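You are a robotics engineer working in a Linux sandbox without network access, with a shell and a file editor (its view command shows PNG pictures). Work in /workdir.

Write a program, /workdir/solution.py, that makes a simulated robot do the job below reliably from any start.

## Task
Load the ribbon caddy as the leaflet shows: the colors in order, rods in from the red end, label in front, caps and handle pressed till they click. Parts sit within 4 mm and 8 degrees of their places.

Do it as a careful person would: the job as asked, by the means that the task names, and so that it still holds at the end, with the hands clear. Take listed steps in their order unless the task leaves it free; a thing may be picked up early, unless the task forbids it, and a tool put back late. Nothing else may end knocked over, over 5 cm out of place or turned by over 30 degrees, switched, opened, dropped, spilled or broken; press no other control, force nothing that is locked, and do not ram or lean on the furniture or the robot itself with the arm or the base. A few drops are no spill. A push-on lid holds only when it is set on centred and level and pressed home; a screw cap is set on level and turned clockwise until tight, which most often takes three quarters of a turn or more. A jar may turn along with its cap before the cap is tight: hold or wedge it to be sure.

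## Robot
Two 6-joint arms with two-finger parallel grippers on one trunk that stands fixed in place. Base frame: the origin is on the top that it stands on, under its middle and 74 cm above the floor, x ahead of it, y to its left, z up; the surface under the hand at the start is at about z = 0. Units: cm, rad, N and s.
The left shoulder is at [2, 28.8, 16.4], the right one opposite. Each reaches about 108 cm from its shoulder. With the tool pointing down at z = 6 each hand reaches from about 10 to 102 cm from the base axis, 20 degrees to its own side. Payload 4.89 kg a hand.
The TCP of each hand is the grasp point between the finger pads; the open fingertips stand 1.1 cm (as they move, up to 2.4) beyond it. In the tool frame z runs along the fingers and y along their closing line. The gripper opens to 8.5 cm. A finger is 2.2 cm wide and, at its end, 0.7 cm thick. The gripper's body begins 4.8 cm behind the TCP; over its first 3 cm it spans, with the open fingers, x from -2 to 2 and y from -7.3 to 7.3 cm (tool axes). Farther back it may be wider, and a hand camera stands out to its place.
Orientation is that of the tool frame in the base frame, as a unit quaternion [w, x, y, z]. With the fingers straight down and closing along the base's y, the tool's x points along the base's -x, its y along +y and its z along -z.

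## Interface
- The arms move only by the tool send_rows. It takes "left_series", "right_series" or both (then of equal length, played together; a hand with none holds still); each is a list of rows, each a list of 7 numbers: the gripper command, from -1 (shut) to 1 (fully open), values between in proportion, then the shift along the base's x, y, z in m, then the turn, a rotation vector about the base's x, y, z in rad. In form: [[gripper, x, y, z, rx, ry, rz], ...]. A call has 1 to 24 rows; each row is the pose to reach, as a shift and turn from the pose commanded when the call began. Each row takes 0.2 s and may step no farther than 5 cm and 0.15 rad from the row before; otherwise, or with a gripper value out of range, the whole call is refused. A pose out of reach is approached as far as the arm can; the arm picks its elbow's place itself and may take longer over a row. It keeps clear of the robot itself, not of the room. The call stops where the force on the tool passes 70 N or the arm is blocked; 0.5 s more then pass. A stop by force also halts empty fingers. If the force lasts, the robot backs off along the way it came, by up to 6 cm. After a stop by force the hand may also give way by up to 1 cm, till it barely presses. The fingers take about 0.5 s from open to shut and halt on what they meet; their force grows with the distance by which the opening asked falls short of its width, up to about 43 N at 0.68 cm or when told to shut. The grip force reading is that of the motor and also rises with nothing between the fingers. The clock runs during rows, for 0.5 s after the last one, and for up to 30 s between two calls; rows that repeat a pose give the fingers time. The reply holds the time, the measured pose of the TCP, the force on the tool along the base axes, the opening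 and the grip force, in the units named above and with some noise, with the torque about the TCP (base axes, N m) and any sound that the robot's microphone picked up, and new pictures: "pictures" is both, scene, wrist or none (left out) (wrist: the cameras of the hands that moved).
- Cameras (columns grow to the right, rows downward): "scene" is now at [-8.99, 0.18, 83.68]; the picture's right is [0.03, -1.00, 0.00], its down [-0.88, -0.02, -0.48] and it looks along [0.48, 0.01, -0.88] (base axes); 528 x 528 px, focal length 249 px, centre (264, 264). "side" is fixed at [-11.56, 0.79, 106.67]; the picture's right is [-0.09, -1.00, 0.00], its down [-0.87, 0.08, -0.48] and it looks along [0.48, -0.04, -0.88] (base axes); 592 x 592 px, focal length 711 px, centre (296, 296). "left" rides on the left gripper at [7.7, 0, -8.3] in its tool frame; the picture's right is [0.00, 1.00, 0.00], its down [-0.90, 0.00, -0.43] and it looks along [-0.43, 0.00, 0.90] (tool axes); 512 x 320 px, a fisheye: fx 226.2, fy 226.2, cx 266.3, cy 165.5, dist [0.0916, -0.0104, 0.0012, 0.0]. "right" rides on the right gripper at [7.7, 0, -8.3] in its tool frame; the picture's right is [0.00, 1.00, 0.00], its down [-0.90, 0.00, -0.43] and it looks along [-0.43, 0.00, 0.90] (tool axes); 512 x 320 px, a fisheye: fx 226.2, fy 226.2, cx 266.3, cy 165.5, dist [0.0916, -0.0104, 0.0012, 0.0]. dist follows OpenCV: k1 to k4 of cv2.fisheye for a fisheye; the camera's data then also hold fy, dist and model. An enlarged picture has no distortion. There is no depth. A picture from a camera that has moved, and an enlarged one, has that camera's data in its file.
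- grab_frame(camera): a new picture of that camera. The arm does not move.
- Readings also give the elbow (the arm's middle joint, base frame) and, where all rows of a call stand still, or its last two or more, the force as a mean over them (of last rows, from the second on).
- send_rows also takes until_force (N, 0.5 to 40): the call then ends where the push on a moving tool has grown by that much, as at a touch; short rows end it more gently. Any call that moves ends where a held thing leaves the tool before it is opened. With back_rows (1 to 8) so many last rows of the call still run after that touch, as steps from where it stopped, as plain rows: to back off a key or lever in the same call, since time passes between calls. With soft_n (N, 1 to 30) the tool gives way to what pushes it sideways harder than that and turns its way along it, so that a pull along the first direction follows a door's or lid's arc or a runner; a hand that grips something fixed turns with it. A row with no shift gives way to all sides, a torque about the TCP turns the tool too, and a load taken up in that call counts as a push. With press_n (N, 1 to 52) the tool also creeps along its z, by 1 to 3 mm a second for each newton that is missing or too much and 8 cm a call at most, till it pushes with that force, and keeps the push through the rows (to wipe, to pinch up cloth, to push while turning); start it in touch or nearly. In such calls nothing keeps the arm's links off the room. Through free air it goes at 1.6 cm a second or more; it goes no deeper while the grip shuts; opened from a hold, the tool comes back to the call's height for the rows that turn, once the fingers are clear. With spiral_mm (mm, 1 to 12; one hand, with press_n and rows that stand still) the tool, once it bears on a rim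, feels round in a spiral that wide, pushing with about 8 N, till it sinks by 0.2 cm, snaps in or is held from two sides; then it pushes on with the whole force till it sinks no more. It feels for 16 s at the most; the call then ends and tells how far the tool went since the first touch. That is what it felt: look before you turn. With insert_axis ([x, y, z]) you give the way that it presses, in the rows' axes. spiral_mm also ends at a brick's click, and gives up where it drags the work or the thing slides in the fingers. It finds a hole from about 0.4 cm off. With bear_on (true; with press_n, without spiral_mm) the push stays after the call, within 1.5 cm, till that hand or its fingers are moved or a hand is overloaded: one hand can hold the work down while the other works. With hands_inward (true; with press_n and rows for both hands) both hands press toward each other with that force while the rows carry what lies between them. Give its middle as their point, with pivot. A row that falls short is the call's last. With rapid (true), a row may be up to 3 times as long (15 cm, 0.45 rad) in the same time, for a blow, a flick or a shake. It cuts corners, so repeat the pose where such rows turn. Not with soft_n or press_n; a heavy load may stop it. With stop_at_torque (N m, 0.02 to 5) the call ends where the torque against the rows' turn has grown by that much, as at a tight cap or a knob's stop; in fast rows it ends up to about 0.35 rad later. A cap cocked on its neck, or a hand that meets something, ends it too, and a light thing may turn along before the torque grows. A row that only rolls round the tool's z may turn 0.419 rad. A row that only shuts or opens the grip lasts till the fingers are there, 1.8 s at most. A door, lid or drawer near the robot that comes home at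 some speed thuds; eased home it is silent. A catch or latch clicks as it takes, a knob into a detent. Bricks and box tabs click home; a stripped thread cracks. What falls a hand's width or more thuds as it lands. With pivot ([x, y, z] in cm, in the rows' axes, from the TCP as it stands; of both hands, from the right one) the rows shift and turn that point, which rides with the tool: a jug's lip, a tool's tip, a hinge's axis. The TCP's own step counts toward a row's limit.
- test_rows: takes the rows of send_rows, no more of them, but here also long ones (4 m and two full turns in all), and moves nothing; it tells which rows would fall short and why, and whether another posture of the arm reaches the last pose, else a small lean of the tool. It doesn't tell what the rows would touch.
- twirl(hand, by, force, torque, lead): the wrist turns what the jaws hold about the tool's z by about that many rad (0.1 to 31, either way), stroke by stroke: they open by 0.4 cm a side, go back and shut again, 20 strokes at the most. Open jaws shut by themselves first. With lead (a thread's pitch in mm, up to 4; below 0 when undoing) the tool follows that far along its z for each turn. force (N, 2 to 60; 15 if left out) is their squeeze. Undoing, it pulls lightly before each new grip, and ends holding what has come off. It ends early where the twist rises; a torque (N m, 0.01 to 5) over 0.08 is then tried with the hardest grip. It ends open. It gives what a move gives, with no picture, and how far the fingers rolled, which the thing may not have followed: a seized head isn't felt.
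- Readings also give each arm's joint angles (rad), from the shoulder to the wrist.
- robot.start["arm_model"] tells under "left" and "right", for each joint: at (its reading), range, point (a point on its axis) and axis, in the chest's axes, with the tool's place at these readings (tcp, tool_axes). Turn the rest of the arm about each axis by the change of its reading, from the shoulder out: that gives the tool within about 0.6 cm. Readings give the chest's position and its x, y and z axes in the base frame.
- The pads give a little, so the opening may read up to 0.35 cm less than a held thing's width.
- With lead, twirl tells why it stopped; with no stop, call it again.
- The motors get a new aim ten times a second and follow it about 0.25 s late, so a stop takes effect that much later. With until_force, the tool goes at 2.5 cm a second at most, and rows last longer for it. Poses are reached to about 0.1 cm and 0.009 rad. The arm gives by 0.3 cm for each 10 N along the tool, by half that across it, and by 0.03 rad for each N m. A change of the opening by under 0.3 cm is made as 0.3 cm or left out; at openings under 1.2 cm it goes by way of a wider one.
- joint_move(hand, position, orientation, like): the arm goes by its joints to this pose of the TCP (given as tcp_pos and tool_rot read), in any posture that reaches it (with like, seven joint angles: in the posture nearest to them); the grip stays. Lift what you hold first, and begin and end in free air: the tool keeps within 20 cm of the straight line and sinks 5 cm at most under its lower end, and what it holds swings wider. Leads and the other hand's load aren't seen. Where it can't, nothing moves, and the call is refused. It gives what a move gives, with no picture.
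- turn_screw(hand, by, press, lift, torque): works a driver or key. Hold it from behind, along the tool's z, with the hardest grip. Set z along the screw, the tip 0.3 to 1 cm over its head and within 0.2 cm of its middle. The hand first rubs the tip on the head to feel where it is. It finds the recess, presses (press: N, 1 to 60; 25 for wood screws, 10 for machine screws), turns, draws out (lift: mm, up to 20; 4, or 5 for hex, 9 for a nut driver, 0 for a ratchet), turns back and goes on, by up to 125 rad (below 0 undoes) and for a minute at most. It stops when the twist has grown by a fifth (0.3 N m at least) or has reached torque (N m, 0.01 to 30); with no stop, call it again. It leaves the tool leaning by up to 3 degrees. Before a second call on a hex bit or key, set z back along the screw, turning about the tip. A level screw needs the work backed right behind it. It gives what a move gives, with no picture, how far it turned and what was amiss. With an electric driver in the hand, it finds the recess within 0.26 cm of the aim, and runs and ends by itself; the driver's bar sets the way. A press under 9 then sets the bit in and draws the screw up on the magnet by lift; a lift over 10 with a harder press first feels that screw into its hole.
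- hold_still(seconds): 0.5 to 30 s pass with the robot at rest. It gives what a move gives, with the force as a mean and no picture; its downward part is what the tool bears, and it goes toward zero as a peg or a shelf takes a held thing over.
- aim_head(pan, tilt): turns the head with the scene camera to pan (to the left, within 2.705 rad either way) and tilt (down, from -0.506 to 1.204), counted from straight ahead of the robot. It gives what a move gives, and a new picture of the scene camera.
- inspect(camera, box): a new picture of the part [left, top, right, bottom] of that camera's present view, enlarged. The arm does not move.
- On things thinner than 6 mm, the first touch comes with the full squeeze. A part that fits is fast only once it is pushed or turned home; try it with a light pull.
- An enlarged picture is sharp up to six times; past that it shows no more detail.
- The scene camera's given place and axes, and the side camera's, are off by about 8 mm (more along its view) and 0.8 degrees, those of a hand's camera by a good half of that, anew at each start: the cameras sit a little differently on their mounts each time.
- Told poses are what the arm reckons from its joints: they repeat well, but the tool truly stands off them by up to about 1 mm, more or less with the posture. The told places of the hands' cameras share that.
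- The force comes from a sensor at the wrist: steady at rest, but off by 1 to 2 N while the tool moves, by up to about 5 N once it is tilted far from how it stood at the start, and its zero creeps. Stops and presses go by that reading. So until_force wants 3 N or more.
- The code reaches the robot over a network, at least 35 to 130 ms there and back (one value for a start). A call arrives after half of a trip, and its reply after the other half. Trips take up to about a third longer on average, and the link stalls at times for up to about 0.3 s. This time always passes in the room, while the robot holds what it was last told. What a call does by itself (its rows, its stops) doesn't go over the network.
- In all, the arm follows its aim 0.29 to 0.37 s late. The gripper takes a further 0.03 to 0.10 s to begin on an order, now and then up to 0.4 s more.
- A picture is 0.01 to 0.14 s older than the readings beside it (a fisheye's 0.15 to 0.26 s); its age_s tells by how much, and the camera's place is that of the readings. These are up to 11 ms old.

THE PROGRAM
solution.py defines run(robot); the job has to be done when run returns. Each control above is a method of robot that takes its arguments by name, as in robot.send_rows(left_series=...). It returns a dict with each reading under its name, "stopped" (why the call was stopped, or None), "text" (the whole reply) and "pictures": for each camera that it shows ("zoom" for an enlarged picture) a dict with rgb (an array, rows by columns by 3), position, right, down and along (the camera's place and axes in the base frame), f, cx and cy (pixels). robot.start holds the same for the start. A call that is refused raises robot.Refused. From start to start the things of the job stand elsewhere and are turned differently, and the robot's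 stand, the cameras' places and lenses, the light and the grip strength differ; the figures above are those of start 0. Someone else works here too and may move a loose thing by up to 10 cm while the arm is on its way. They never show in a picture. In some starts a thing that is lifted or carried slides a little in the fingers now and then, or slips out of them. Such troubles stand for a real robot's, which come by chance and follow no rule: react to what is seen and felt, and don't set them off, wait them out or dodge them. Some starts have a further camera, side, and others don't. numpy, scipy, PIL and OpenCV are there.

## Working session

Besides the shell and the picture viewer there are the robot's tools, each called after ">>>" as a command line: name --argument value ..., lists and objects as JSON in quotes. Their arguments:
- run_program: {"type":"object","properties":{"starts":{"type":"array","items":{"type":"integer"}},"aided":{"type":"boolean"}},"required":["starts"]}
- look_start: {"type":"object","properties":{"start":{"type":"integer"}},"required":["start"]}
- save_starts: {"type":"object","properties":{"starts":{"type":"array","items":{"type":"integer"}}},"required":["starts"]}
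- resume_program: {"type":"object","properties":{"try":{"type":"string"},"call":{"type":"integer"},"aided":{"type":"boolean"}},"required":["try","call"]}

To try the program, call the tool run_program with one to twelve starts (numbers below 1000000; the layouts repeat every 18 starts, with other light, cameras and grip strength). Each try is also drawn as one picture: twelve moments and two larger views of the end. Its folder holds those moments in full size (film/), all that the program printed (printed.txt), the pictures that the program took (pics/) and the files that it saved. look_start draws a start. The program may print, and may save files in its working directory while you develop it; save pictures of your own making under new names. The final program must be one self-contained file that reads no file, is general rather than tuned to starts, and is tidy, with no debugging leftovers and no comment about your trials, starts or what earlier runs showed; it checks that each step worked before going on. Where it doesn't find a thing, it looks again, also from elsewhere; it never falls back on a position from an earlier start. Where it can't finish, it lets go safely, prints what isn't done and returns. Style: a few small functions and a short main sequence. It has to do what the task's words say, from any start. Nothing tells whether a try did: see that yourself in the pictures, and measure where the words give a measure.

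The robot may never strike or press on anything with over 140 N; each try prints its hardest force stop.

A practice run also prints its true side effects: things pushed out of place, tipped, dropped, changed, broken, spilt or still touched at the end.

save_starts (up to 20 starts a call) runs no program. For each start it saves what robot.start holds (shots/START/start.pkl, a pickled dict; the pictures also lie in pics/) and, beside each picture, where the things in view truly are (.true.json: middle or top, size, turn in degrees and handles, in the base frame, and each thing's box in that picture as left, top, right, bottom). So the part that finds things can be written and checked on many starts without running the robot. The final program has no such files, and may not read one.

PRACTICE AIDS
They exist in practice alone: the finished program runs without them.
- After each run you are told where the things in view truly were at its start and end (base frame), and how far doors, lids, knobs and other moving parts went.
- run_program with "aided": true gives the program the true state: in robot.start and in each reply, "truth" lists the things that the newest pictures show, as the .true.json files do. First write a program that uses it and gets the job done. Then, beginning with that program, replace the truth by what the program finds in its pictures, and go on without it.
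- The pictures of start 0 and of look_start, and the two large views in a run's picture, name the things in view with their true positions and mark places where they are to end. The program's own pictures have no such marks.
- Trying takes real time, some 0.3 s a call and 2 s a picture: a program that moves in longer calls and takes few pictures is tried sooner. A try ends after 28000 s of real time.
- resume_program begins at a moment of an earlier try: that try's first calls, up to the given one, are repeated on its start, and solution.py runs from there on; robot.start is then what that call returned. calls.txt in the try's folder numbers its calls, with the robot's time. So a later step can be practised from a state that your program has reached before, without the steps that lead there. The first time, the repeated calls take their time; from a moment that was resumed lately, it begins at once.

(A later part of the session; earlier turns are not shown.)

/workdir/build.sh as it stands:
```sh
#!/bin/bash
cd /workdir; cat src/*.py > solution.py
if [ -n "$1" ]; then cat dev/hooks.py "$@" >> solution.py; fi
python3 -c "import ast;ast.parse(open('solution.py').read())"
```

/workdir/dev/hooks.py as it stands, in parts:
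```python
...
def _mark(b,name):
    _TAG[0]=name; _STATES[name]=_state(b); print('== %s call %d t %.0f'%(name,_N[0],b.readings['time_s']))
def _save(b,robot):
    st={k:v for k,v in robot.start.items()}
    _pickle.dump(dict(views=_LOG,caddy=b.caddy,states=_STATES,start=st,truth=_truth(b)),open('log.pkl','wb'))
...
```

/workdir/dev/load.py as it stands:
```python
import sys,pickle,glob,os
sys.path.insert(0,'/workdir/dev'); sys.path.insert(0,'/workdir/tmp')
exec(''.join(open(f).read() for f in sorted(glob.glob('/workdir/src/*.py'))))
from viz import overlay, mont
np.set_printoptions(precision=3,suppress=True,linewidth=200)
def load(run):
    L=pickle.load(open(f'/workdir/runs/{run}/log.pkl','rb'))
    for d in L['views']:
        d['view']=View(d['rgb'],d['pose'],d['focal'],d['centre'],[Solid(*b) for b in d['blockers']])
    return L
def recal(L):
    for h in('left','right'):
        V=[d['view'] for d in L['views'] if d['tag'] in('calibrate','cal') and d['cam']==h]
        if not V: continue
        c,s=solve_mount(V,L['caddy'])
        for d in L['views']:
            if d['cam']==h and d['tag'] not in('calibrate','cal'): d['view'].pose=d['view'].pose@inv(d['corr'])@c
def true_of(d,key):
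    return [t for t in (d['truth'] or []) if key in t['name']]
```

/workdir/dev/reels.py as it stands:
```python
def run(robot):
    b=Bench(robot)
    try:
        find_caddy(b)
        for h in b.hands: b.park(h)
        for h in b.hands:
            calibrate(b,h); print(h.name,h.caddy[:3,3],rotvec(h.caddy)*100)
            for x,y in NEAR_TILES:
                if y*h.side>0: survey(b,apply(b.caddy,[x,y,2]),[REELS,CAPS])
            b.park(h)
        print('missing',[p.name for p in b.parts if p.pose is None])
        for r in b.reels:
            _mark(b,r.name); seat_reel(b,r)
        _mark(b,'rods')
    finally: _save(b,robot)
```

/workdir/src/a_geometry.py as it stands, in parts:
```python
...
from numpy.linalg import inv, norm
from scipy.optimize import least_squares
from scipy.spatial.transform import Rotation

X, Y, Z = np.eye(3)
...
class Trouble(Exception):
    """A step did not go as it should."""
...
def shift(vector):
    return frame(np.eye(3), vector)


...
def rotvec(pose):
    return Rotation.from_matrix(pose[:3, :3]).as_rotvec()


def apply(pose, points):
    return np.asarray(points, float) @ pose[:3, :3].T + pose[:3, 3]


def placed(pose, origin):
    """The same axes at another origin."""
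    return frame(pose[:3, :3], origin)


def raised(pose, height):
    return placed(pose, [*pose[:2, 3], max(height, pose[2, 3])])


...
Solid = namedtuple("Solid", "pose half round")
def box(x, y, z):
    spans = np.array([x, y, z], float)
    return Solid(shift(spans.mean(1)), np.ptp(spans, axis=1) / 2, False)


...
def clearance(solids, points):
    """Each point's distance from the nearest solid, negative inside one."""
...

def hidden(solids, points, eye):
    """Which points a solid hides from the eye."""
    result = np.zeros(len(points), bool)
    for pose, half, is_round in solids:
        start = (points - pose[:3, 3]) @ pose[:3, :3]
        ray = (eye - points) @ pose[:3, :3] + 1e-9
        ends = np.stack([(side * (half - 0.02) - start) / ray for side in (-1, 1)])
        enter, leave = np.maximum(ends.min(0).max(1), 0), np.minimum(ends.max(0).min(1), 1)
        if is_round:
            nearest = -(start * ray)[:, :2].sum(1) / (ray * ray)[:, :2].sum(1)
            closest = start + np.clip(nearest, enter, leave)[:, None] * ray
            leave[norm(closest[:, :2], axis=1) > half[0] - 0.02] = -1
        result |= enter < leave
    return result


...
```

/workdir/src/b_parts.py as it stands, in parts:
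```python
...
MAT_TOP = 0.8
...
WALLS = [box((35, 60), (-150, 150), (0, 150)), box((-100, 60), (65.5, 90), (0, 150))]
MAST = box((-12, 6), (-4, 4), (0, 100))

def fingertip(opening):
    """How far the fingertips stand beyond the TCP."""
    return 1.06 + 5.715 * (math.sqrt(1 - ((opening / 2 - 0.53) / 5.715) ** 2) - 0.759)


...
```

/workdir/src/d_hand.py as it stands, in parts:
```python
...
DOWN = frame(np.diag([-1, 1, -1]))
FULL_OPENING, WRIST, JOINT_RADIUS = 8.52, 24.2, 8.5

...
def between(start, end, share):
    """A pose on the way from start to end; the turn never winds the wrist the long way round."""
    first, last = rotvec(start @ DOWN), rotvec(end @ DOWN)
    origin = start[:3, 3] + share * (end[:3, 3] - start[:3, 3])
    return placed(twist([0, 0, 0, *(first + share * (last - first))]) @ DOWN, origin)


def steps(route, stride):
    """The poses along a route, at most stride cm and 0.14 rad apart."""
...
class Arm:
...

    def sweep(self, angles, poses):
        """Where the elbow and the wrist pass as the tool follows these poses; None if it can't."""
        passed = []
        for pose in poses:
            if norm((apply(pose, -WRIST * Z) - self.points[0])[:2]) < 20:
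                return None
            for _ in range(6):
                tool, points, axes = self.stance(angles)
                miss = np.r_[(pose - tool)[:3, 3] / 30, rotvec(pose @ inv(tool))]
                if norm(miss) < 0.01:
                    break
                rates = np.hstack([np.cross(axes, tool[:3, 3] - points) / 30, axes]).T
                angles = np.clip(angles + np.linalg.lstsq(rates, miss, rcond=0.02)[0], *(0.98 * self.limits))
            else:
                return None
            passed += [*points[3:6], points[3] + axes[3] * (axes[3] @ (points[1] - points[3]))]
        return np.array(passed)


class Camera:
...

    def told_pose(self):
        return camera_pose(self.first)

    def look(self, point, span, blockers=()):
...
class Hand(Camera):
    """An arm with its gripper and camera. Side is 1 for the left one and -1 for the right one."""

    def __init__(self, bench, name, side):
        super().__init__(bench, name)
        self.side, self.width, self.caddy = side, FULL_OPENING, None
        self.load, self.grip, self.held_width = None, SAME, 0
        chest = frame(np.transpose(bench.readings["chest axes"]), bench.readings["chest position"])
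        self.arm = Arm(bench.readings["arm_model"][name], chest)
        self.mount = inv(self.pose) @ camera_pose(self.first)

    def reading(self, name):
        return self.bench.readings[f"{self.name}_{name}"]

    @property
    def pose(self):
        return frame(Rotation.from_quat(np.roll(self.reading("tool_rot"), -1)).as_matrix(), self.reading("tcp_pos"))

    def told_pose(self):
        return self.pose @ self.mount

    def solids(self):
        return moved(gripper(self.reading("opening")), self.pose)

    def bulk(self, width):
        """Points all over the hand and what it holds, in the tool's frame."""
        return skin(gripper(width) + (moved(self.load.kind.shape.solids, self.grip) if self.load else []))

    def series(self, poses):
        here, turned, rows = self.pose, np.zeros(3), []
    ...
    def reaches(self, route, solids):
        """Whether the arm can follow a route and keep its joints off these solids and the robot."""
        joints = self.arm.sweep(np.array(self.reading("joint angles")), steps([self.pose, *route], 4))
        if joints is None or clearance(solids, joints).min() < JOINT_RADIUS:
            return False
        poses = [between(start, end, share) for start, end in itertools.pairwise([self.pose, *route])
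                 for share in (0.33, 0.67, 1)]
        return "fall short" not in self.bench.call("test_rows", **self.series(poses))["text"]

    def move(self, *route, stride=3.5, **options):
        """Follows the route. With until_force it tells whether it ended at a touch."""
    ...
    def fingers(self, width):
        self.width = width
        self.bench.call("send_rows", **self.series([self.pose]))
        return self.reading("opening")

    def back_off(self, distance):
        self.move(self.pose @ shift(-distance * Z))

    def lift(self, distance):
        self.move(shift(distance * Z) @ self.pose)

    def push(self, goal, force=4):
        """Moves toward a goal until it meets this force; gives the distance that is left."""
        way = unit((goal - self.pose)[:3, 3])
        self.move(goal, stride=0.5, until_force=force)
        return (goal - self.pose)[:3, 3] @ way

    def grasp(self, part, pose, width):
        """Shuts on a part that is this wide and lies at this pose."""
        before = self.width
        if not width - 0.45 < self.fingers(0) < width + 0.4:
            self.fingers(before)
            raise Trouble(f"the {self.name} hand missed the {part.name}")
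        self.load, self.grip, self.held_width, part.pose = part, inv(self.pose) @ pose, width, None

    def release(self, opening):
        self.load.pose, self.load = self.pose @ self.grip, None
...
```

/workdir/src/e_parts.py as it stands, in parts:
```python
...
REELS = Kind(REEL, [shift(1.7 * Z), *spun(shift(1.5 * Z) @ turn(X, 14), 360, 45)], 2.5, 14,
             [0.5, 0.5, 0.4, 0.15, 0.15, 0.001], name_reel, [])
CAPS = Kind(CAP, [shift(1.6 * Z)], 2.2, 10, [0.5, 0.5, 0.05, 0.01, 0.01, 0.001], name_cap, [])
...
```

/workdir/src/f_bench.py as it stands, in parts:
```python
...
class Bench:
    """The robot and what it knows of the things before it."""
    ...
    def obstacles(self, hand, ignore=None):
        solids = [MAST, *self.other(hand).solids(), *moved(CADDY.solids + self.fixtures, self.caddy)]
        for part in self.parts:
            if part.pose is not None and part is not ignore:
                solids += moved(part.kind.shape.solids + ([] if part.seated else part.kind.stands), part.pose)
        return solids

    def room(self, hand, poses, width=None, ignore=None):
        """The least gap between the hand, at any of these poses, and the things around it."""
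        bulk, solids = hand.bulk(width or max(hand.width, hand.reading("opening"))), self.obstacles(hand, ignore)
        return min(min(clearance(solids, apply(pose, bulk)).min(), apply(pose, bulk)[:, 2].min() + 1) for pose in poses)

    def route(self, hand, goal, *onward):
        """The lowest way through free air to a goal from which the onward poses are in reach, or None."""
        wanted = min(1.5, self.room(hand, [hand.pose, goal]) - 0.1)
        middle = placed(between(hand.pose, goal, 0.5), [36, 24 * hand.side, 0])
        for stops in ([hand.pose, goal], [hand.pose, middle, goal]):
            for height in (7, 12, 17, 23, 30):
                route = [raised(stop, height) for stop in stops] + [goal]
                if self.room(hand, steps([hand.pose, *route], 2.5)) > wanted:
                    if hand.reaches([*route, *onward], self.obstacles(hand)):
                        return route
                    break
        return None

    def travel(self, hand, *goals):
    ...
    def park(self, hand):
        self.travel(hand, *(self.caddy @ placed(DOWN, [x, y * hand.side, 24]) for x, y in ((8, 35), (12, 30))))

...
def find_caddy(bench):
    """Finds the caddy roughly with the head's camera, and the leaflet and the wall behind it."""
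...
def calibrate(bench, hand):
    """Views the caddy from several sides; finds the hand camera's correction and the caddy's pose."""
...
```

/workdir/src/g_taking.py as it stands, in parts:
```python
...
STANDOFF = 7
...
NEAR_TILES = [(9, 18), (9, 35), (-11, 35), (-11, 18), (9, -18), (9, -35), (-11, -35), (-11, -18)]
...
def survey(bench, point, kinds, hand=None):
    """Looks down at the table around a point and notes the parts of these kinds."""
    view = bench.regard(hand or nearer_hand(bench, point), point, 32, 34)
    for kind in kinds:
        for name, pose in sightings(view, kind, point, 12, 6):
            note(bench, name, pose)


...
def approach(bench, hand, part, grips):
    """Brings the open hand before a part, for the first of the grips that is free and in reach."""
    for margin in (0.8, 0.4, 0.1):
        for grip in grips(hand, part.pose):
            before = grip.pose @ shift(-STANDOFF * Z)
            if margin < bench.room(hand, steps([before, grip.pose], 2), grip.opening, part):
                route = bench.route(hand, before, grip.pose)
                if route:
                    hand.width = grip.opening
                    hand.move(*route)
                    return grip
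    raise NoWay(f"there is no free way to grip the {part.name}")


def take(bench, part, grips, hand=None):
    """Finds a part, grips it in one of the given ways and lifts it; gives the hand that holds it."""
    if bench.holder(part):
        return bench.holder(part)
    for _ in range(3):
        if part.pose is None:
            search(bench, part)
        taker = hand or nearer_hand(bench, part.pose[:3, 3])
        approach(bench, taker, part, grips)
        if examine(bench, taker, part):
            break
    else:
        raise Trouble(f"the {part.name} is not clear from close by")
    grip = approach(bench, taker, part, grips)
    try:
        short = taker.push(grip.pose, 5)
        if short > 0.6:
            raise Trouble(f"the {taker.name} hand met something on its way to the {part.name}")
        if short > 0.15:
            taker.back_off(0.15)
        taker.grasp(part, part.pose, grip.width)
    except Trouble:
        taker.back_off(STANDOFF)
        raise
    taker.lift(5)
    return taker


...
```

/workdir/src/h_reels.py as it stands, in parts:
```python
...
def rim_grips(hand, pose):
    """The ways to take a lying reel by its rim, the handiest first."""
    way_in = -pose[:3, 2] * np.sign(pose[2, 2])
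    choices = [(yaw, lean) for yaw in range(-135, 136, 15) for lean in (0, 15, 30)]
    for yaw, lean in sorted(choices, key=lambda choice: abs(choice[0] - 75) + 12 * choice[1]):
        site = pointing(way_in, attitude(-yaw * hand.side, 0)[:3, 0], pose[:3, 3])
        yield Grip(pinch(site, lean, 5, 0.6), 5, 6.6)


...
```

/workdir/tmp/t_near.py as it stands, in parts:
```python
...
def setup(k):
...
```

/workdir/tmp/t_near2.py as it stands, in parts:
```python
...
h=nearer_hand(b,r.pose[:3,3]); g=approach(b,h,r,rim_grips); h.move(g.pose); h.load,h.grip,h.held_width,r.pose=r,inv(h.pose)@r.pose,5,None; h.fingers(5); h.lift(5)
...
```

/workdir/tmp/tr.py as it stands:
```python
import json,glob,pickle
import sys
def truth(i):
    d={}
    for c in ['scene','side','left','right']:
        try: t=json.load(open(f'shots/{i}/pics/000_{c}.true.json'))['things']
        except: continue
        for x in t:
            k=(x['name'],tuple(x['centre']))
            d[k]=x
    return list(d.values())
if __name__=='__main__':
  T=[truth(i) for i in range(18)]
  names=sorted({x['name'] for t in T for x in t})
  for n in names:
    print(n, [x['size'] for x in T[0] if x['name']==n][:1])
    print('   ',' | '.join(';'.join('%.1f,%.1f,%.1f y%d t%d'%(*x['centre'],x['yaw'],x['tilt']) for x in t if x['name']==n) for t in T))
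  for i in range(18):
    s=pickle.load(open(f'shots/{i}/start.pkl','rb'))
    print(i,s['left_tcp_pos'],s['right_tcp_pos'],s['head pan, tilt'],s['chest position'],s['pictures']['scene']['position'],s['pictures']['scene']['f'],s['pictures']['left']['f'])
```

View /workdir/tmp/a.png

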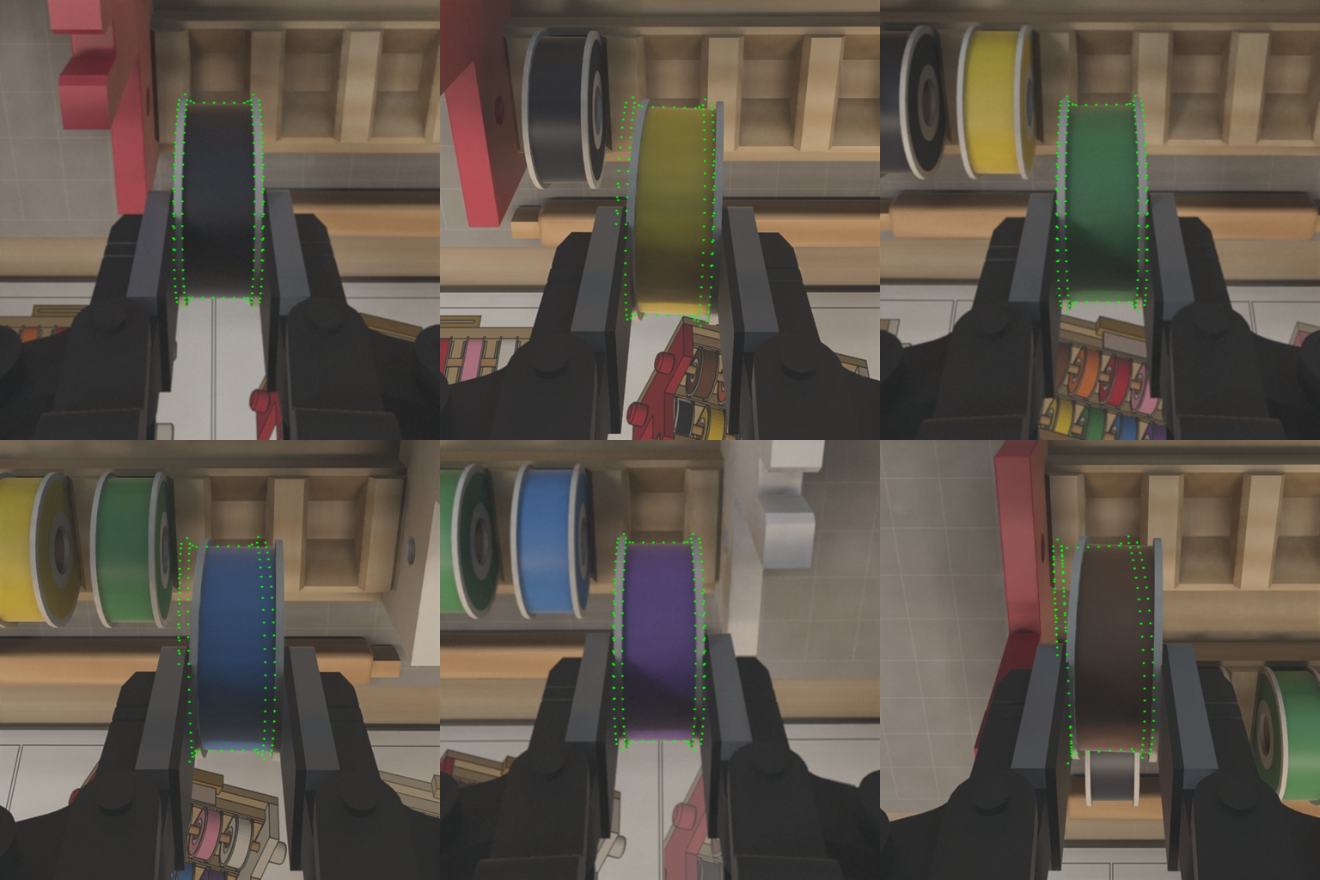

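```bash
cd /workdir && python3 - <<'E'
p='src/a_geometry.py'; s=open(p).read()
s=s.replace("from scipy.optimize import least_squares\n","from scipy.optimize import least_squares\nfrom scipy.spatial.distance import cdist\n")
s=s.replace('''def hidden(solids, points, eye):''','''def gap(solids, points):
    """The least distance between these solids and points, or 3 if it is more."""
    ranges = cdist([solid.pose[:3, 3] for solid in solids], points).min(1)
    return min(3, clearance([solid for solid, to in zip(solids, ranges) if to < norm(solid.half) + 3], points).min())


def hidden(solids, points, eye):''')
open(p,'w').write(s)
p='src/f_bench.py'; s=open(p).read()
s=s.replace('''        return min(min(clearance(solids, apply(pose, bulk)).min(), apply(pose, bulk)[:, 2].min() + 1) for pose in poses)
''','''        return min(gap([TABLE, *solids], apply(pose, bulk)) for pose in poses)
''')
s=s.replace('''        wanted = min(1.5, self.room(hand, [hand.pose, goal]) - 0.1)
        middle = placed(between(hand.pose, goal, 0.5), [36, 24 * hand.side, 0])
        for stops in ([hand.pose, goal], [hand.pose, middle, goal]):
            for height in (7, 12, 17, 23, 30):
                route = [raised(stop, height) for stop in stops] + [goal]
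                if self.room(hand, steps([hand.pose, *route], 2.5)) > wanted:
                    if hand.reaches([*route, *onward], self.obstacles(hand)):
                        return route
                    break
        return None
''','''        here, hub = hand.pose, [40, 22 * hand.side, 0]
        if hand.arm.cramped(goal):
            return None
        wanted = min(1.5, self.room(hand, [here, goal]) - 0.1)
        for stops in ([here, goal], [here, placed(here, hub), placed(goal, hub), goal]):
            for height in (7, 12, 17, 23, 30):
                route = [raised(stop, height) for stop in stops] + [goal]
                if (self.room(hand, steps([here, *route], 2.5)) > wanted
                        and hand.reaches([*route, *onward], self.obstacles(hand))):
                    return route
        return None
''')
open(p,'w').write(s)
p='src/b_parts.py'; s=open(p).read()
s=s.replace("MAST = box(","TABLE = box((-100, 100), (-150, 150), (-50, -1))\nMAST = box(")
open(p,'w').write(s)
p='src/d_hand.py'; s=open(p).read()
s=s.replace('''    def sweep(self, angles, poses):''','''    def cramped(self, pose):
        """Whether this pose of the tool puts the wrist too close to the arm's foot."""
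        return norm((apply(pose, -WRIST * Z) - self.points[0])[:2]) < 20

    def sweep(self, angles, poses):''')
s=s.replace('''        passed = []
        for pose in poses:
            if norm((apply(pose, -WRIST * Z) - self.points[0])[:2]) < 20:
                return None
''','''        if any(self.cramped(pose) for pose in poses):
            return None
        passed = []
        for pose in poses:
''')
s=s.replace('''        self.load, self.grip, self.held_width, part.pose = part, inv(self.pose) @ pose, width, None
''','''        self.load, self.grip, self.held_width, part.pose = part, inv(self.pose) @ pose, width, None
        self.grip[1, 3] = 0
''')
open(p,'w').write(s)
p='src/g_taking.py'; s=open(p).read()
s=s.replace('''    try:
        short = taker.push(grip.pose, 5)
        if short > 0.6:
            raise Trouble(f"the {taker.name} hand met something on its way to the {part.name}")
        if short > 0.15:
            taker.back_off(0.15)
''','''    probe = fingertip(grip.width) - fingertip(grip.opening) + 0.1
    try:
        short = taker.push(grip.pose @ shift(probe * Z), 5)
        if short > 0.6:
            raise Trouble(f"the {taker.name} hand met something on its way to the {part.name}")
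        taker.back_off(probe + np.clip(short, 0, 0.15))
''')
open(p,'w').write(s)
E
(python3 tmp/t_near.py 0 4 6 > tmp/o1.txt 2>&1 & python3 tmp/t_near.py 11 13 15 > tmp/o2.txt 2>&1; wait); cat tmp/o1.txt tmp/o2.txt
```

```text
layout 0 [29.4  -2.65] missing []
   white reel [14.7 28.5] lean 15 2.3s
layout 4 [29.4   2.35] missing []
   green reel [ 15.3 -26.2] lean 15 2.5s
   brown reel [16.  33.8] lean 30 3.7s
layout 6 [34.4  12.35] missing []
   green reel [ 17.2 -15.3] lean 15 11.5s
   brown reel [19.9 41.8] lean 30 5.8s
layout 11 [34.4   2.35] missing []
   brown reel [16.9 20.5] lean 15 3.1s
   orange reel [ 19.5 -31.1] lean 30 3.0s
   white reel [17.7 33.2] lean 30 2.9s
layout 13 [34.4  -7.65] missing []
   green reel [ 17.4 -35. ] lean 30 3.1s
   brown reel [17.  25.6] FAIL meet the left hand finds no free way 12.7s
   nopark
   orange reel [ 40.6 -32.3] FAIL taker the left hand finds no free way 0.8s
   nopark
   red reel [44.1 21.2] FAIL approach there is no free way to grip the red reel 95.9s
   nopark
   pink reel [ 42.4 -40.5] FAIL taker the left hand finds no free way 0.7s
layout 15 [34.4   2.35] missing []
   green reel [ 16.5 -29. ] lean 30 2.2s
   brown reel [21.6 32.3] lean 15 0.7s
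```

```bash
cd /workdir && python3 tmp/t_near2.py 13 brown | grep -v '^ \['
```

```text
[[ 0.652 -0.706 -0.277 17.129]
shoulder [[ 5.983 42.002 16.38 ]
room 3 3
7 room 3 wristdist 17.6456050577784
   None
12 room 3 wristdist 17.6456050577784
   None
17 room 3 wristdist 17.6456050577784
   None
23 room 3 wristdist 17.6456050577784
   None
27.65750746825397 30.904820438368372 [36.4   36.532 25.423]
```

```bash
cd /workdir && cat >> tmp/t_near2.py <<'E'
hub=[40,22*h.side,0]
print(np.degrees(rotvec(h.pose@DOWN)), np.array(h.reading('joint angles')))
for height in (7,12,17,23,30):
    route=[raised(s,height) for s in (h.pose,placed(h.pose,hub),placed(m,hub),m)]+[m]
    st=steps([h.pose,*route],4)
    ok=[i for i in range(1,len(st)) if h.arm.sweep(np.array(h.reading('joint angles')),st[:i]) is None]
    print(height,'room',b.room(h,steps([h.pose,*route],2.5)),'wristdist',min(norm((apply(p,-WRIST*Z)-h.arm.points[0])[:2]) for p in st),len(st),ok[:1], st[ok[0]-1][:3,3] if ok else '')
    j=h.arm.sweep(np.array(h.reading('joint angles')),st)
    print('  ',None if j is None else clearance(b.obstacles(h),j).min())
E
python3 tmp/t_near2.py 13 brown | tail -11
```

```text
[ 24.58   -5.485 132.757] [ 0.364 -0.456  0.     2.574  1.781  1.656  2.724]
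7 room 1.056863965498507 wristdist 24.039756311780664 40 [25] [40. 22.  7.]
   None
12 room 3 wristdist 24.039756311780664 39 [] 
   6.691487937963991
17 room 3 wristdist 24.039756311780664 41 [] 
   6.686926540572294
23 room 3 wristdist 24.039756311780664 44 [] 
   6.683052539276595
30 room 3 wristdist 24.039756311780664 48 [] 
   6.682088482059918
```

```bash
cd /workdir && python3 - <<'E'
p='src/f_bench.py'; s=open(p).read()
s=s.replace("        here, hub = hand.pose, [40, 22 * hand.side, 0]\n","        here = hand.pose\n")
s=s.replace("placed(here, hub), placed(goal, hub), goal]","placed(here, hand.hub), placed(goal, hand.hub), goal]")
open(p,'w').write(s)
p='src/d_hand.py'; s=open(p).read()
s=s.replace('''        self.side, self.width, self.caddy = side, FULL_OPENING, None
''','''        self.side, self.width, self.caddy = side, FULL_OPENING, None
        self.hub = np.array([40, 22 * side, 12])
''')
s=s.replace('''    """An arm with its gripper and camera. Side is 1 for the left one and -1 for the right one."""''','''    """An arm with its gripper and camera.

    Side is 1 for the left one and -1 for the right one. The hub is a place where it can turn freely.
    """''')
open(p,'w').write(s)
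p='src/g_taking.py'; s=open(p).read()
s=s.replace("route = bench.route(hand, before, grip.pose)\n","route = bench.route(hand, before, grip.pose, raised(grip.pose, 12), placed(grip.pose, hand.hub))\n")
open(p,'w').write(s)
E
(python3 tmp/t_near.py 0 4 6 1 2 3 5 7 8 > tmp/o1.txt 2>&1 & python3 tmp/t_near.py 11 13 15 9 10 12 14 16 17 > tmp/o2.txt 2>&1; wait); cat tmp/o1.txt tmp/o2.txt
```

```text
layout 0 [29.4  -2.65] missing []
   white reel [14.7 28.5] lean 15 2.3s
layout 4 [29.4   2.35] missing []
   green reel [ 15.3 -26.2] lean 15 2.6s
   brown reel [16.  33.8] lean 30 6.0s
layout 6 [34.4  12.35] missing []
   green reel [ 17.2 -15.3] lean 15 12.2s
   brown reel [19.9 41.8] lean 30 6.2s
layout 1 [34.4   2.35] missing []
   green reel [ 24.6 -29.6] lean 15 10.5s
   brown reel [16.4 25.9] lean 30 7.0s
   red reel [25.6 35.9] lean 15 6.1s
   pink reel [ 17.6 -16.7] lean 15 8.6s
layout 2 [34.4   2.35] missing []
   green reel [ 18. -29.] lean 30 2.4s
   brown reel [19.8 35.2] lean 30 3.1s
   pink reel [ 17.8 -19.8] lean 15 1.9s
layout 3 [34.4   2.35] missing []
   green reel [ 16.8 -30.3] lean 30 3.1s
   white reel [16.6 26.9] lean 30 3.8s
layout 5 [34.4   2.35] missing []
   green reel [ 17.8 -20.1] lean 15 1.9s
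   brown reel [23.5 28.8] lean 15 10.5s
layout 7 [34.4   2.35] missing []
   green reel [ 17.9 -26. ] lean 30 3.1s
   brown reel [20.8 27.3] lean 15 10.8s
layout 8 [34.4   2.35] missing []
   green reel [ 21.9 -31. ] lean 30 5.4s
   orange reel [ 16.9 -22.5] lean 15 2.4s
   red reel [23.6 34. ] lean 15 0.7s
layout 11 [34.4   2.35] missing []
   brown reel [16.9 20.5] lean 15 4.8s
   orange reel [ 19.5 -31.1] lean 30 4.4s
   white reel [17.7 33.2] lean 30 3.8s
layout 13 [34.4  -7.65] missing []
   green reel [ 17.4 -35. ] lean 30 3.0s
   brown reel [17.  25.6] FAIL meet the left hand finds no free way 12.6s
   nopark
   orange reel [ 40.6 -32.3] FAIL taker the left hand finds no free way 0.9s
   nopark
   red reel [44.1 21.2] FAIL approach there is no free way to grip the red reel 116.1s
   nopark
   pink reel [ 42.4 -40.5] FAIL taker the left hand finds no free way 0.7s
layout 15 [34.4   2.35] missing []
   green reel [ 16.5 -29. ] lean 30 2.1s
   brown reel [21.6 32.3] lean 15 0.8s
layout 9 [34.4   2.35] missing []
   yellow reel [39.8 17.7] lean 15 0.6s
   green reel [ 24.3 -28.9] lean 15 8.6s
   brown reel [19.6 35. ] lean 30 3.6s
   red reel [16.5 22.5] lean 15 2.3s
   pink reel [ 16.6 -29.7] lean 30 3.0s
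layout 10 [34.4   2.35] missing []
   brown reel [18.  31.1] lean 30 2.8s
   orange reel [ 16.5 -16. ] lean 15 12.6s
layout 12 [34.4   2.35] missing []
   red reel [16.6 26.2] lean 30 5.6s
   white reel [26.3 36.3] lean 15 4.4s
layout 14 [34.4   2.35] missing []
   brown reel [19.5 33.2] lean 15 2.4s
layout 16 [34.4   2.35] missing []
   green reel [ 20.6 -29.1] lean 15 0.7s
   brown reel [16.4 19.7] lean 15 2.5s
layout 17 [34.4   2.35] missing []
   black reel [ 39.7 -12. ] lean 15 0.5s
   green reel [ 22.4 -30.5] lean 15 3.1s
```

```bash
cd /workdir && cat >> tmp/t_near2.py <<'E'
c=clearance(b.obstacles(h),j).reshape(-1,4); print(c.min(1)); i=c.min(1).argmin(); print(j.reshape(-1,4,3)[i], c[i], st[i], 'lean',lean)
E
python3 tmp/t_near2.py 13 brown | tail -14
```

```text
   6.686926540572294
23 room 3 wristdist 24.039756311780664 44 [] 
   6.683052539276595
30 room 3 wristdist 24.039756311780664 48 [] 
   6.682088482059918
[ 8.92   8.336  7.891  7.762  7.755  7.859  9.689 11.15  12.473 13.673 14.774 15.795 15.548 15.227 14.842 14.398 13.904 13.377 12.839 12.317 11.846 11.467 11.227 11.179 11.383 11.9   12.789 14.094
 15.904 15.879 14.981 14.203 13.513 12.852 12.154 11.368 10.477  9.508  8.487  7.514  6.682  9.118 11.502 11.548 11.556 11.563 11.569 11.575]
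[[-7.438 34.979 56.1  ]
 [27.319 51.168 47.937]
 [32.682 39.65  47.939]
 [-1.904 23.102 56.1  ]] [22.871  6.682 18.2   19.102] [[ 0.     1.     0.    40.   ]
 [ 0.5    0.    -0.866 22.   ]
 [-0.866  0.    -0.5   30.   ]
 [ 0.     0.     0.     1.   ]] lean 29.999999999999986
```

```bash
cd /workdir && python3 - <<'E'
p='src/d_hand.py'; s=open(p).read()
s=s.replace("FULL_OPENING, WRIST, JOINT_RADIUS = 8.52, 24.2, 8.5","FULL_OPENING, WRIST = 8.52, 24.2\nJOINT_RADII = np.array([8.5, 8.5, 7, 7])")
s=s.replace("passed += [*points[3:6], points[3] + axes[3] * (axes[3] @ (points[1] - points[3]))]","passed.append([points[3] + axes[3] * (axes[3] @ (points[1] - points[3])), *points[3:6]])")
s=s.replace("clearance(solids, joints).min() < JOINT_RADIUS:","(clearance(solids, joints) < JOINT_RADII).any():")
s=s.replace("        self.hub = np.array([40, 22 * side, 12])\n","")
s=s.replace('''    """An arm with its gripper and camera.

    Side is 1 for the left one and -1 for the right one. The hub is a place where it can turn freely.
    """''','''    """An arm with its gripper and camera. Side is 1 for the left one and -1 for the right one."""''')
s=s.replace('''    def told_pose(self):
        return self.pose @ self.mount
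''','''    @property
    def hub(self):
        """A place where the hand can turn freely."""
        return np.array([40, self.bench.caddy[1, 3] + 20 * self.side, 12])

    def told_pose(self):
        return self.pose @ self.mount
''')
open(p,'w').write(s)
E
(python3 tmp/t_near.py 0 4 6 1 2 3 5 7 8 > tmp/o1.txt 2>&1 & python3 tmp/t_near.py 11 13 15 9 10 12 14 16 17 > tmp/o2.txt 2>&1; wait); cat tmp/o1.txt tmp/o2.txt | grep -B3 -A1 FAIL; grep -A4 'layout 13' tmp/o2.txt; ./build.sh dev/reels.py
```

```text
   brown reel [16.  33.8] lean 30 5.9s
layout 6 [34.4  12.35] missing []
   green reel [ 17.2 -15.3] lean 15 17.0s
   brown reel [19.9 41.8] FAIL meet the left hand finds no free way 10.2s
layout 1 [34.4   2.35] missing []
layout 13 [34.4  -7.65] missing []
   green reel [ 17.4 -35. ] lean 30 4.1s
   brown reel [17.  25.6] lean 30 9.0s
layout 15 [34.4   2.35] missing []
   green reel [ 16.5 -29. ] lean 30 3.3s
```

```bash
cd /workdir && python3 - <<'E'
p='src/d_hand.py'; s=open(p).read()
s=s.replace('''    @property
    def hub(self):
        """A place where the hand can turn freely."""
        return np.array([40, self.bench.caddy[1, 3] + 20 * self.side, 12])

''','')
s=s.replace('''    """An arm with its gripper and camera. Side is 1 for the left one and -1 for the right one."""''','''    """An arm with its gripper and camera.

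    Side is 1 for the left one and -1 for the right one. The hub is a place where the hand can turn freely.
    """''')
s=s.replace('''        self.side, self.width, self.caddy = side, FULL_OPENING, None
''','''        self.side, self.hub, self.width, self.caddy = side, np.array([40, 17 * side, 14]), FULL_OPENING, None
''')
open(p,'w').write(s)
E
(python3 tmp/t_near.py 0 4 6 1 2 3 5 7 8 > tmp/o1.txt 2>&1 & python3 tmp/t_near.py 11 13 15 9 10 12 14 16 17 > tmp/o2.txt 2>&1; wait); cat tmp/o1.txt tmp/o2.txt | grep -B3 -A1 FAIL; grep -A4 'layout 13' tmp/o2.txt; ./build.sh dev/reels.py
```

```text
layout 13 [34.4  -7.65] missing []
   green reel [ 17.4 -35. ] lean 30 2.9s
   brown reel [17.  25.6] lean 30 7.0s
layout 15 [34.4   2.35] missing []
   green reel [ 16.5 -29. ] lean 30 2.1s
```

>>> run_program --starts '[0,13]' --aided true

```text
start 0: the program crashed; ended at 132 s after 102 calls; force stops 0; side effects: none; picture: runs/010_start0/film.png
truly, at the start (base frame, cm): purple satin reel middle [28.0, -19.7, 1.7], turned -90.0 degrees; blue satin reel middle [29.0, 15.3, 1.7], turned 73.0 degrees; green satin reel middle [30.9, -34.4, 1.7], turned 121.0 degrees; yellow satin reel middle [37.0, 13.8, 1.7], turned -90.0 degrees; black satin reel middle [39.3, -22.6, 1.7], turned 45.0 degrees; white satin reel middle [14.7, 28.5, 1.7], turned 116.0 degrees; pink satin reel middle [40.7, -31.3, 1.7], turned -138.0 degrees; red satin reel middle [36.6, 30.7, 1.4], turned -134.0 degrees; orange satin reel middle [25.4, -26.2, 1.7], turned -87.0 degrees; brown satin reel middle [43.3, 22.6, 1.4], turned -171.0 degrees; red headed rod middle [18.6, -2.9, 2.4], turned -180.0 degrees; red headed rod middle [15.0, -2.9, 2.4], turned -180.0 degrees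; caddy label middle [18.0, -20.2, 2.8], turned -90.0 degrees; white rod cap middle [18.0, 12.3, 1.6], turned -90.0 degrees; white rod cap middle [17.0, 17.0, 1.6], turned 149.0 degrees; caddy handle middle [39.7, -2.7, 1.5], turned -90.0 degrees
truly, at the end (base frame, cm): purple satin reel middle [28.0, -19.7, 1.7], turned -90.0 degrees; blue satin reel middle [29.0, 15.3, 1.7], turned 73.0 degrees; green satin reel middle [30.9, -34.4, 1.7], turned 121.0 degrees; yellow satin reel middle [34.3, 21.3, 1.7], turned -94.0 degrees; black satin reel middle [33.3, -9.3, 4.6], turned 0.0 degrees; white satin reel middle [14.7, 28.5, 1.7], turned 116.0 degrees; pink satin reel middle [40.7, -31.3, 1.7], turned -138.0 degrees; red satin reel middle [36.6, 30.7, 1.4], turned -134.0 degrees; orange satin reel middle [25.4, -26.2, 1.7], turned -87.0 degrees; brown satin reel middle [43.3, 22.6, 1.4], turned -171.0 degrees; red headed rod middle [18.6, -2.9, 2.4], turned -180.0 degrees; red headed rod middle [15.0, -2.9, 2.4], turned -180.0 degrees; caddy label middle [18.0, -20.2, 2.8], turned -90.0 degrees; white rod cap middle [18.0, 12.3, 1.6], turned -90.0 degrees; white rod cap middle [17.0, 17.0, 1.6], turned 149.0 degrees; caddy handle middle [39.7, -2.7, 1.5], turned -90.0 degrees
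left [29.43 -2.76 -0.08] [-0.04  0.07  0.14]
right [29.4  -2.74  0.11] [-0.07  0.06  0.22]
missing ['rod', 'rod', 'handle', 'label']
== black reel call 66 t 80
  [72] push right left 0.06 F [0.1 0.4 1.4]
  load right moved [-0.07  0.05 -0.01] [-0.06  0.03  0.44] at [-0.09  0.05  1.59]
  [81] push left left -0.00 F [-0.9  0.1  4.2]
  load left moved [ 0.08 -0.06  0.08] [-1.47 27.02  0.02] at [ 0.14 -0.06  3.51]
  [89] push left left 0.56 F [-1.1 -0.5  1.4]
seat black reel 0.7787165245680557 [-0.09 -0.17 -0.08] [-0.  0. -0.]
== yellow reel call 92 t 118
  [98] push left left -0.02 F [-0.5 -0.3  0.4]
Traceback (most recent call last):
  File "solution.py", line 1095, in run
    _mark(b,r.name); seat_reel(b,r)
                     ~~~~~~~~~^^^^^
  File "solution.py", line 1013, in seat_reel
    hand = take(bench, reel, rim_grips)
  File "solution.py", line 935, in take
    taker.grasp(part, part.pose, grip.width)
    ~~~~~~~~~~~^^^^^^^^^^^^^^^^^^^^^^^^^^^^^
  File "solution.py", line 618, in grasp
    raise Trouble(f"the {self.name} hand missed the {part.name}")
<run_path>.Trouble: the left hand missed the yellow reel

start 13: the program crashed; ended at 166 s after 124 calls; force stops 0; side effects: none; picture: runs/010_start13/film.png
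truly, at the start (base frame, cm): purple satin reel middle [33.0, -24.7, 1.7], turned -90.0 degrees; blue satin reel middle [35.3, 8.5, 1.7], turned -171.0 degrees; green satin reel middle [17.4, -35.0, 1.5], turned -78.0 degrees; yellow satin reel middle [45.1, 10.7, 1.7], turned -95.0 degrees; black satin reel middle [42.0, -24.2, 1.7], turned -90.0 degrees; white satin reel middle [32.5, 16.3, 1.7], turned -21.0 degrees; pink satin reel middle [42.4, -40.5, 1.5], turned -63.0 degrees; red satin reel middle [44.1, 21.2, 1.7], turned -52.0 degrees; orange satin reel middle [40.6, -32.3, 1.7], turned 67.0 degrees; brown satin reel middle [17.0, 25.6, 1.3], turned 22.0 degrees; red headed rod middle [23.6, -7.9, 2.4], turned -180.0 degrees; red headed rod middle [20.0, -7.9, 2.4], turned -180.0 degrees; caddy label middle [23.0, -25.2, 2.8], turned -90.0 degrees; white rod cap middle [23.0, 7.3, 1.6], turned -90.0 degrees; white rod cap middle [23.0, 11.8, 1.6], turned -90.0 degrees; caddy handle middle [47.7, -8.2, 0.8], turned -93.0 degrees
truly, at the end (base frame, cm): purple satin reel middle [33.0, -24.7, 1.7], turned -90.0 degrees; blue satin reel middle [35.3, 8.5, 1.7], turned -171.0 degrees; green satin reel middle [17.4, -35.0, 1.5], turned -78.0 degrees; yellow satin reel middle [38.3, -10.9, 4.6], turned -180.0 degrees; black satin reel middle [38.3, -14.3, 4.6], turned 0.0 degrees; white satin reel middle [32.5, 16.3, 1.7], turned -21.0 degrees; pink satin reel middle [42.4, -40.5, 1.5], turned -63.0 degrees; red satin reel middle [44.1, 21.2, 1.7], turned -52.0 degrees; orange satin reel middle [40.6, -32.3, 1.7], turned 67.0 degrees; brown satin reel middle [17.0, 25.6, 1.3], turned 21.0 degrees; red headed rod middle [23.6, -7.9, 2.4], turned -180.0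 degrees; red headed rod middle [20.0, -7.9, 2.4], turned -180.0 degrees; caddy label middle [23.0, -25.2, 2.8], turned -90.0 degrees; white rod cap middle [23.0, 7.3, 1.6], turned -90.0 degrees; white rod cap middle [23.0, 11.8, 1.6], turned -90.0 degrees; caddy handle middle [47.7, -8.2, 0.8], turned -93.0 degrees
left [34.4  -7.6  -0.07] [ 0.1   0.02 -0.07]
right [34.37 -7.64  0.06] [ 0.01  0.14 -0.12]
missing ['rod', 'rod', 'handle', 'label']
== black reel call 66 t 82
  [78] push right left 0.03 F [0.1 0.3 0.5]
  load right moved [-0.1   0.09  0.01] [0.53 0.03 0.63] at [-0.11  0.09  1.57]
  [87] push left left -0.05 F [ 1.4  2.9 -1.3]
  load left moved [0.11 0.08 0.05] [ -1.39 -11.68  -0.44] at [0.12 0.08 3.47]
  [95] push left left 0.61 F [-0.2 -0.3  1.2]
seat black reel 0.7698403309099113 [-0.1  -0.14  0.01] [-0.  0.  0.]
== yellow reel call 98 t 128
  [104] push left left -0.08 F [0.7 0.  0.4]
  load left moved [-0.01  0.02 -0.05] [ 0.74 -0.29 -0.12] at [0.01 0.02 1.4 ]
  [113] push right left 0.01 F [-0.6  1.4 -0.3]
  load right moved [ 0.2   0.03 -0.33] [ 0.14 -2.95 -0.25] at [0.22 0.03 3.13]
  [121] push right left 0.70 F [-0.8 -0.7  0.9]
seat yellow reel 0.7579370692531321 [-0.07 -0.19  0.03] [-0.01  0.   -0.  ]
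== green reel call 124 t 166
Traceback (most recent call last):
  File "solution.py", line 1095, in run
    _mark(b,r.name); seat_reel(b,r)
                     ~~~~~~~~~^^^^^
  File "solution.py", line 1013, in seat_reel
    hand = take(bench, reel, rim_grips)
  File "solution.py", line 923, in take
    approach(bench, taker, part, grips)
    ~~~~~~~~^^^^^^^^^^^^^^^^^^^^^^^^^^^
  File "solution.py", line 912, in approach
    raise NoWay(f"there is no free way to grip the {part.name}")
<run_path>.NoWay: there is no free way to grip the green reel
```

```bash
cd /workdir && tail -12 runs/010_start13/calls.txt | cut -c1-300; ls runs/010_start13; tail -12 runs/010_start0/calls.txt | cut -c1-300
```

```text
113 152.3 s send_rows
114 153.6 s send_rows
115 154.7 s send_rows
116 156.2 s send_rows
117 156.3 s test_rows
118 159.8 s send_rows
119 159.9 s inspect
120 161.5 s send_rows
121 163.4 s send_rows
122 164.5 s send_rows
123 165.8 s send_rows
124 165.8 s inspect
calls.txt
film
film.png
log.pkl
pics
printed.txt
solution.py
91 117.5 s send_rows
92 117.6 s inspect
93 117.8 s test_rows
94 121.2 s send_rows
95 121.2 s inspect
96 121.4 s test_rows
97 123.1 s send_rows
98 127.1 s send_rows
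99 128.2 s send_rows
100 129.4 s send_rows
101 130.7 s send_rows
102 131.9 s send_rows
```

```bash
cd /workdir && cat >> dev/fake.py <<'E'

def restore(b,S):
    b.caddy=S['caddy']; b.fixtures=[Solid(*x) for x in S['fixtures']]
    for p,(a,c,d) in zip(b.parts,S['parts']): p.pose,p.place,p.seated=a,c,d
    for h,s in zip(b.hands,S['hands']):
        for k,v in s.items(): setattr(h,k,v if k!='load' or v is None else b.parts[v])
E
cat > tmp/t3.py <<'E'
exec(open('/workdir/tmp/t_near.py').read().split("if __name__")[0])
L=load('010_start13'); b,T=setup(13); restore(b,L['states']['green reel'])
d=L['views'][-1]
for h in b.hands: h.move(raised(d['tools'][h.name],20),d['tools'][h.name])
for p in b.parts: print(p.name,None if p.pose is None else (p.pose[:3,3],p.pose[:3,2]))
r=b.reels[2]; h=b.right
for g in rim_grips(h,r.pose):
    before=g.pose@shift(-STANDOFF*Z)
    cr=[h.arm.cramped(x) for x in (before,g.pose)]
    if not any(cr): print(np.degrees(rotvec(g.pose@DOWN)),'%.2f'%b.room(h,steps([before,g.pose],2),g.opening,r),[b.route(h,before,*x) is not None for x in ([],[g.pose],[g.pose,raised(g.pose,12)],[g.pose,raised(g.pose,12),placed(g.pose,h.hub)])])
E
python3 tmp/t3.py
```

```text
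black reel (array([ 38.193, -14.205,   4.547]), array([0.001, 1.   , 0.001]))
yellow reel (array([ 38.172, -10.948,   4.672]), array([0.001, 1.   , 0.   ]))
green reel (array([ 17.23 , -34.926,   1.511]), array([-0.228, -0.011,  0.974]))
blue reel (array([35.488,  8.605,  1.236]), array([-0.199, -0.033,  0.979]))
purple reel (array([ 32.859, -24.687,   1.835]), array([-0.019,  0.063,  0.998]))
brown reel (array([16.803, 25.757,  1.29 ]), array([-0.082, -0.034,  0.996]))
orange reel (array([ 40.74 , -32.532,   1.171]), array([-0.232,  0.156,  0.96 ]))
red reel (array([44.335, 21.135,  1.073]), array([-0.291,  0.071,  0.954]))
pink reel (array([ 42.517, -40.43 ,   1.198]), array([-0.201, -0.163,  0.966]))
white reel (array([32.437, 16.421,  1.662]), array([-0.029, -0.027,  0.999]))
rod None
rod None
cap (array([22.899, 11.904,  1.601]), array([ 0.009, -0.004,  1.   ]))
cap (array([22.904,  7.41 ,  1.603]), array([0.008, 0.007, 1.   ]))
handle None
label None
[-12.916 -33.318 -90.805] 1.33 [True, False, False, False]
[ -15.115  -29.748 -105.355] 1.39 [True, False, False, False]
[ -17.325  -25.486 -119.914] 1.52 [True, False, False, False]
[ -19.552  -20.421 -134.516] 1.69 [True, False, False, False]
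```

```bash
cd /workdir && python3 - <<'E'
p='src/f_bench.py'; s=open(p).read()
s=s.replace('''        return min(gap([TABLE, *solids], apply(pose, bulk)) for pose in poses)
''','''        floor = np.where(bulk[:, 2] < -4, MAT_TOP, -1)
        return min(min(gap(solids, apply(pose, bulk)), (apply(pose, bulk)[:, 2] - floor).min()) for pose in poses)
''')
open(p,'w').write(s)
p='src/b_parts.py'; s=open(p).read()
s=s.replace("TABLE = box((-100, 100), (-150, 150), (-50, -1))\n","")
open(p,'w').write(s)
p='src/h_reels.py'; s=open(p).read()
s=s.replace("for lean in (0, 15, 30)]","for lean in (0, 15, 30, 45)]")
open(p,'w').write(s)
E
python3 tmp/t3.py | tail -12
```

```text
label None
[-12.916 -33.318 -90.805] 1.33 [True, False, False, False]
[ -15.115  -29.748 -105.355] 1.39 [True, False, False, False]
[ -17.325  -25.486 -119.914] 1.52 [True, False, False, False]
[ -19.552  -20.421 -134.516] 1.69 [True, False, False, False]
[-12.509 -54.72  -46.092] -2.07 [True, False, False, False]
[-16.747 -52.159 -60.873] -1.47 [False, False, False, False]
[-20.921 -48.894 -75.405] -0.77 [True, False, False, False]
[-25.049 -44.887 -89.742] 0.01 [True, True, True, True]
[ -29.149  -40.065 -103.951] 0.80 [True, True, True, True]
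[ -33.239  -34.318 -118.085] 1.43 [True, True, True, True]
[ -37.321  -27.51  -132.15 ] 1.60 [True, True, True, True]
```

```bash
cd /workdir && python3 - <<'E'
p='src/g_taking.py'; s=open(p).read()
s=s.replace('''    except Trouble:
        taker.back_off(STANDOFF)
        raise
    taker.lift(5)''','''    except Trouble:
        part.pose = None
        taker.back_off(STANDOFF)
        raise
    taker.lift(5)''')
open(p,'w').write(s)
E
cat > src/z_main.py <<'E'


# ---------------------------------------------------------------- the job

def take_stock(bench):
    """Finds the caddy, sets up both hands' cameras on it and looks the mat over."""
    find_caddy(bench)
    for hand in bench.hands:
        bench.park(hand)
    for hand in bench.hands:
        calibrate(bench, hand)
        for x, y in NEAR_TILES:
            if y * hand.side > 0:
                survey(bench, apply(bench.caddy, [x, y, 2]), [REELS, CAPS])
        bench.park(hand)


def recover(bench):
    """After a mishap: notes what has left the fingers."""
    for hand in bench.hands:
        if hand.load and hand.fingers(0) < hand.held_width / 2:
            hand.load.place, hand.load = (hand.pose @ hand.grip)[:3, 3], None
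            hand.fingers(3)


def persist(bench, step, *arguments):
    """Does a step, and begins it anew where it goes wrong."""
    for _ in range(4):
        try:
            return step(bench, *arguments)
        except Trouble as trouble:
            print(f"Trying again: {trouble}.")
            recover(bench)
    raise Trouble("a step failed four times")
E
cat > dev/reels.py <<'E'
def run(robot):
    b=Bench(robot)
    try:
        take_stock(b)
        print('missing',[p.name for p in b.parts if p.pose is None])
        for r in b.reels:
            _mark(b,r.name); persist(b,seat_reel,r)
        _mark(b,'rods')
    finally: _save(b,robot)
E
./build.sh dev/reels.py
```

```text
(no output)
```

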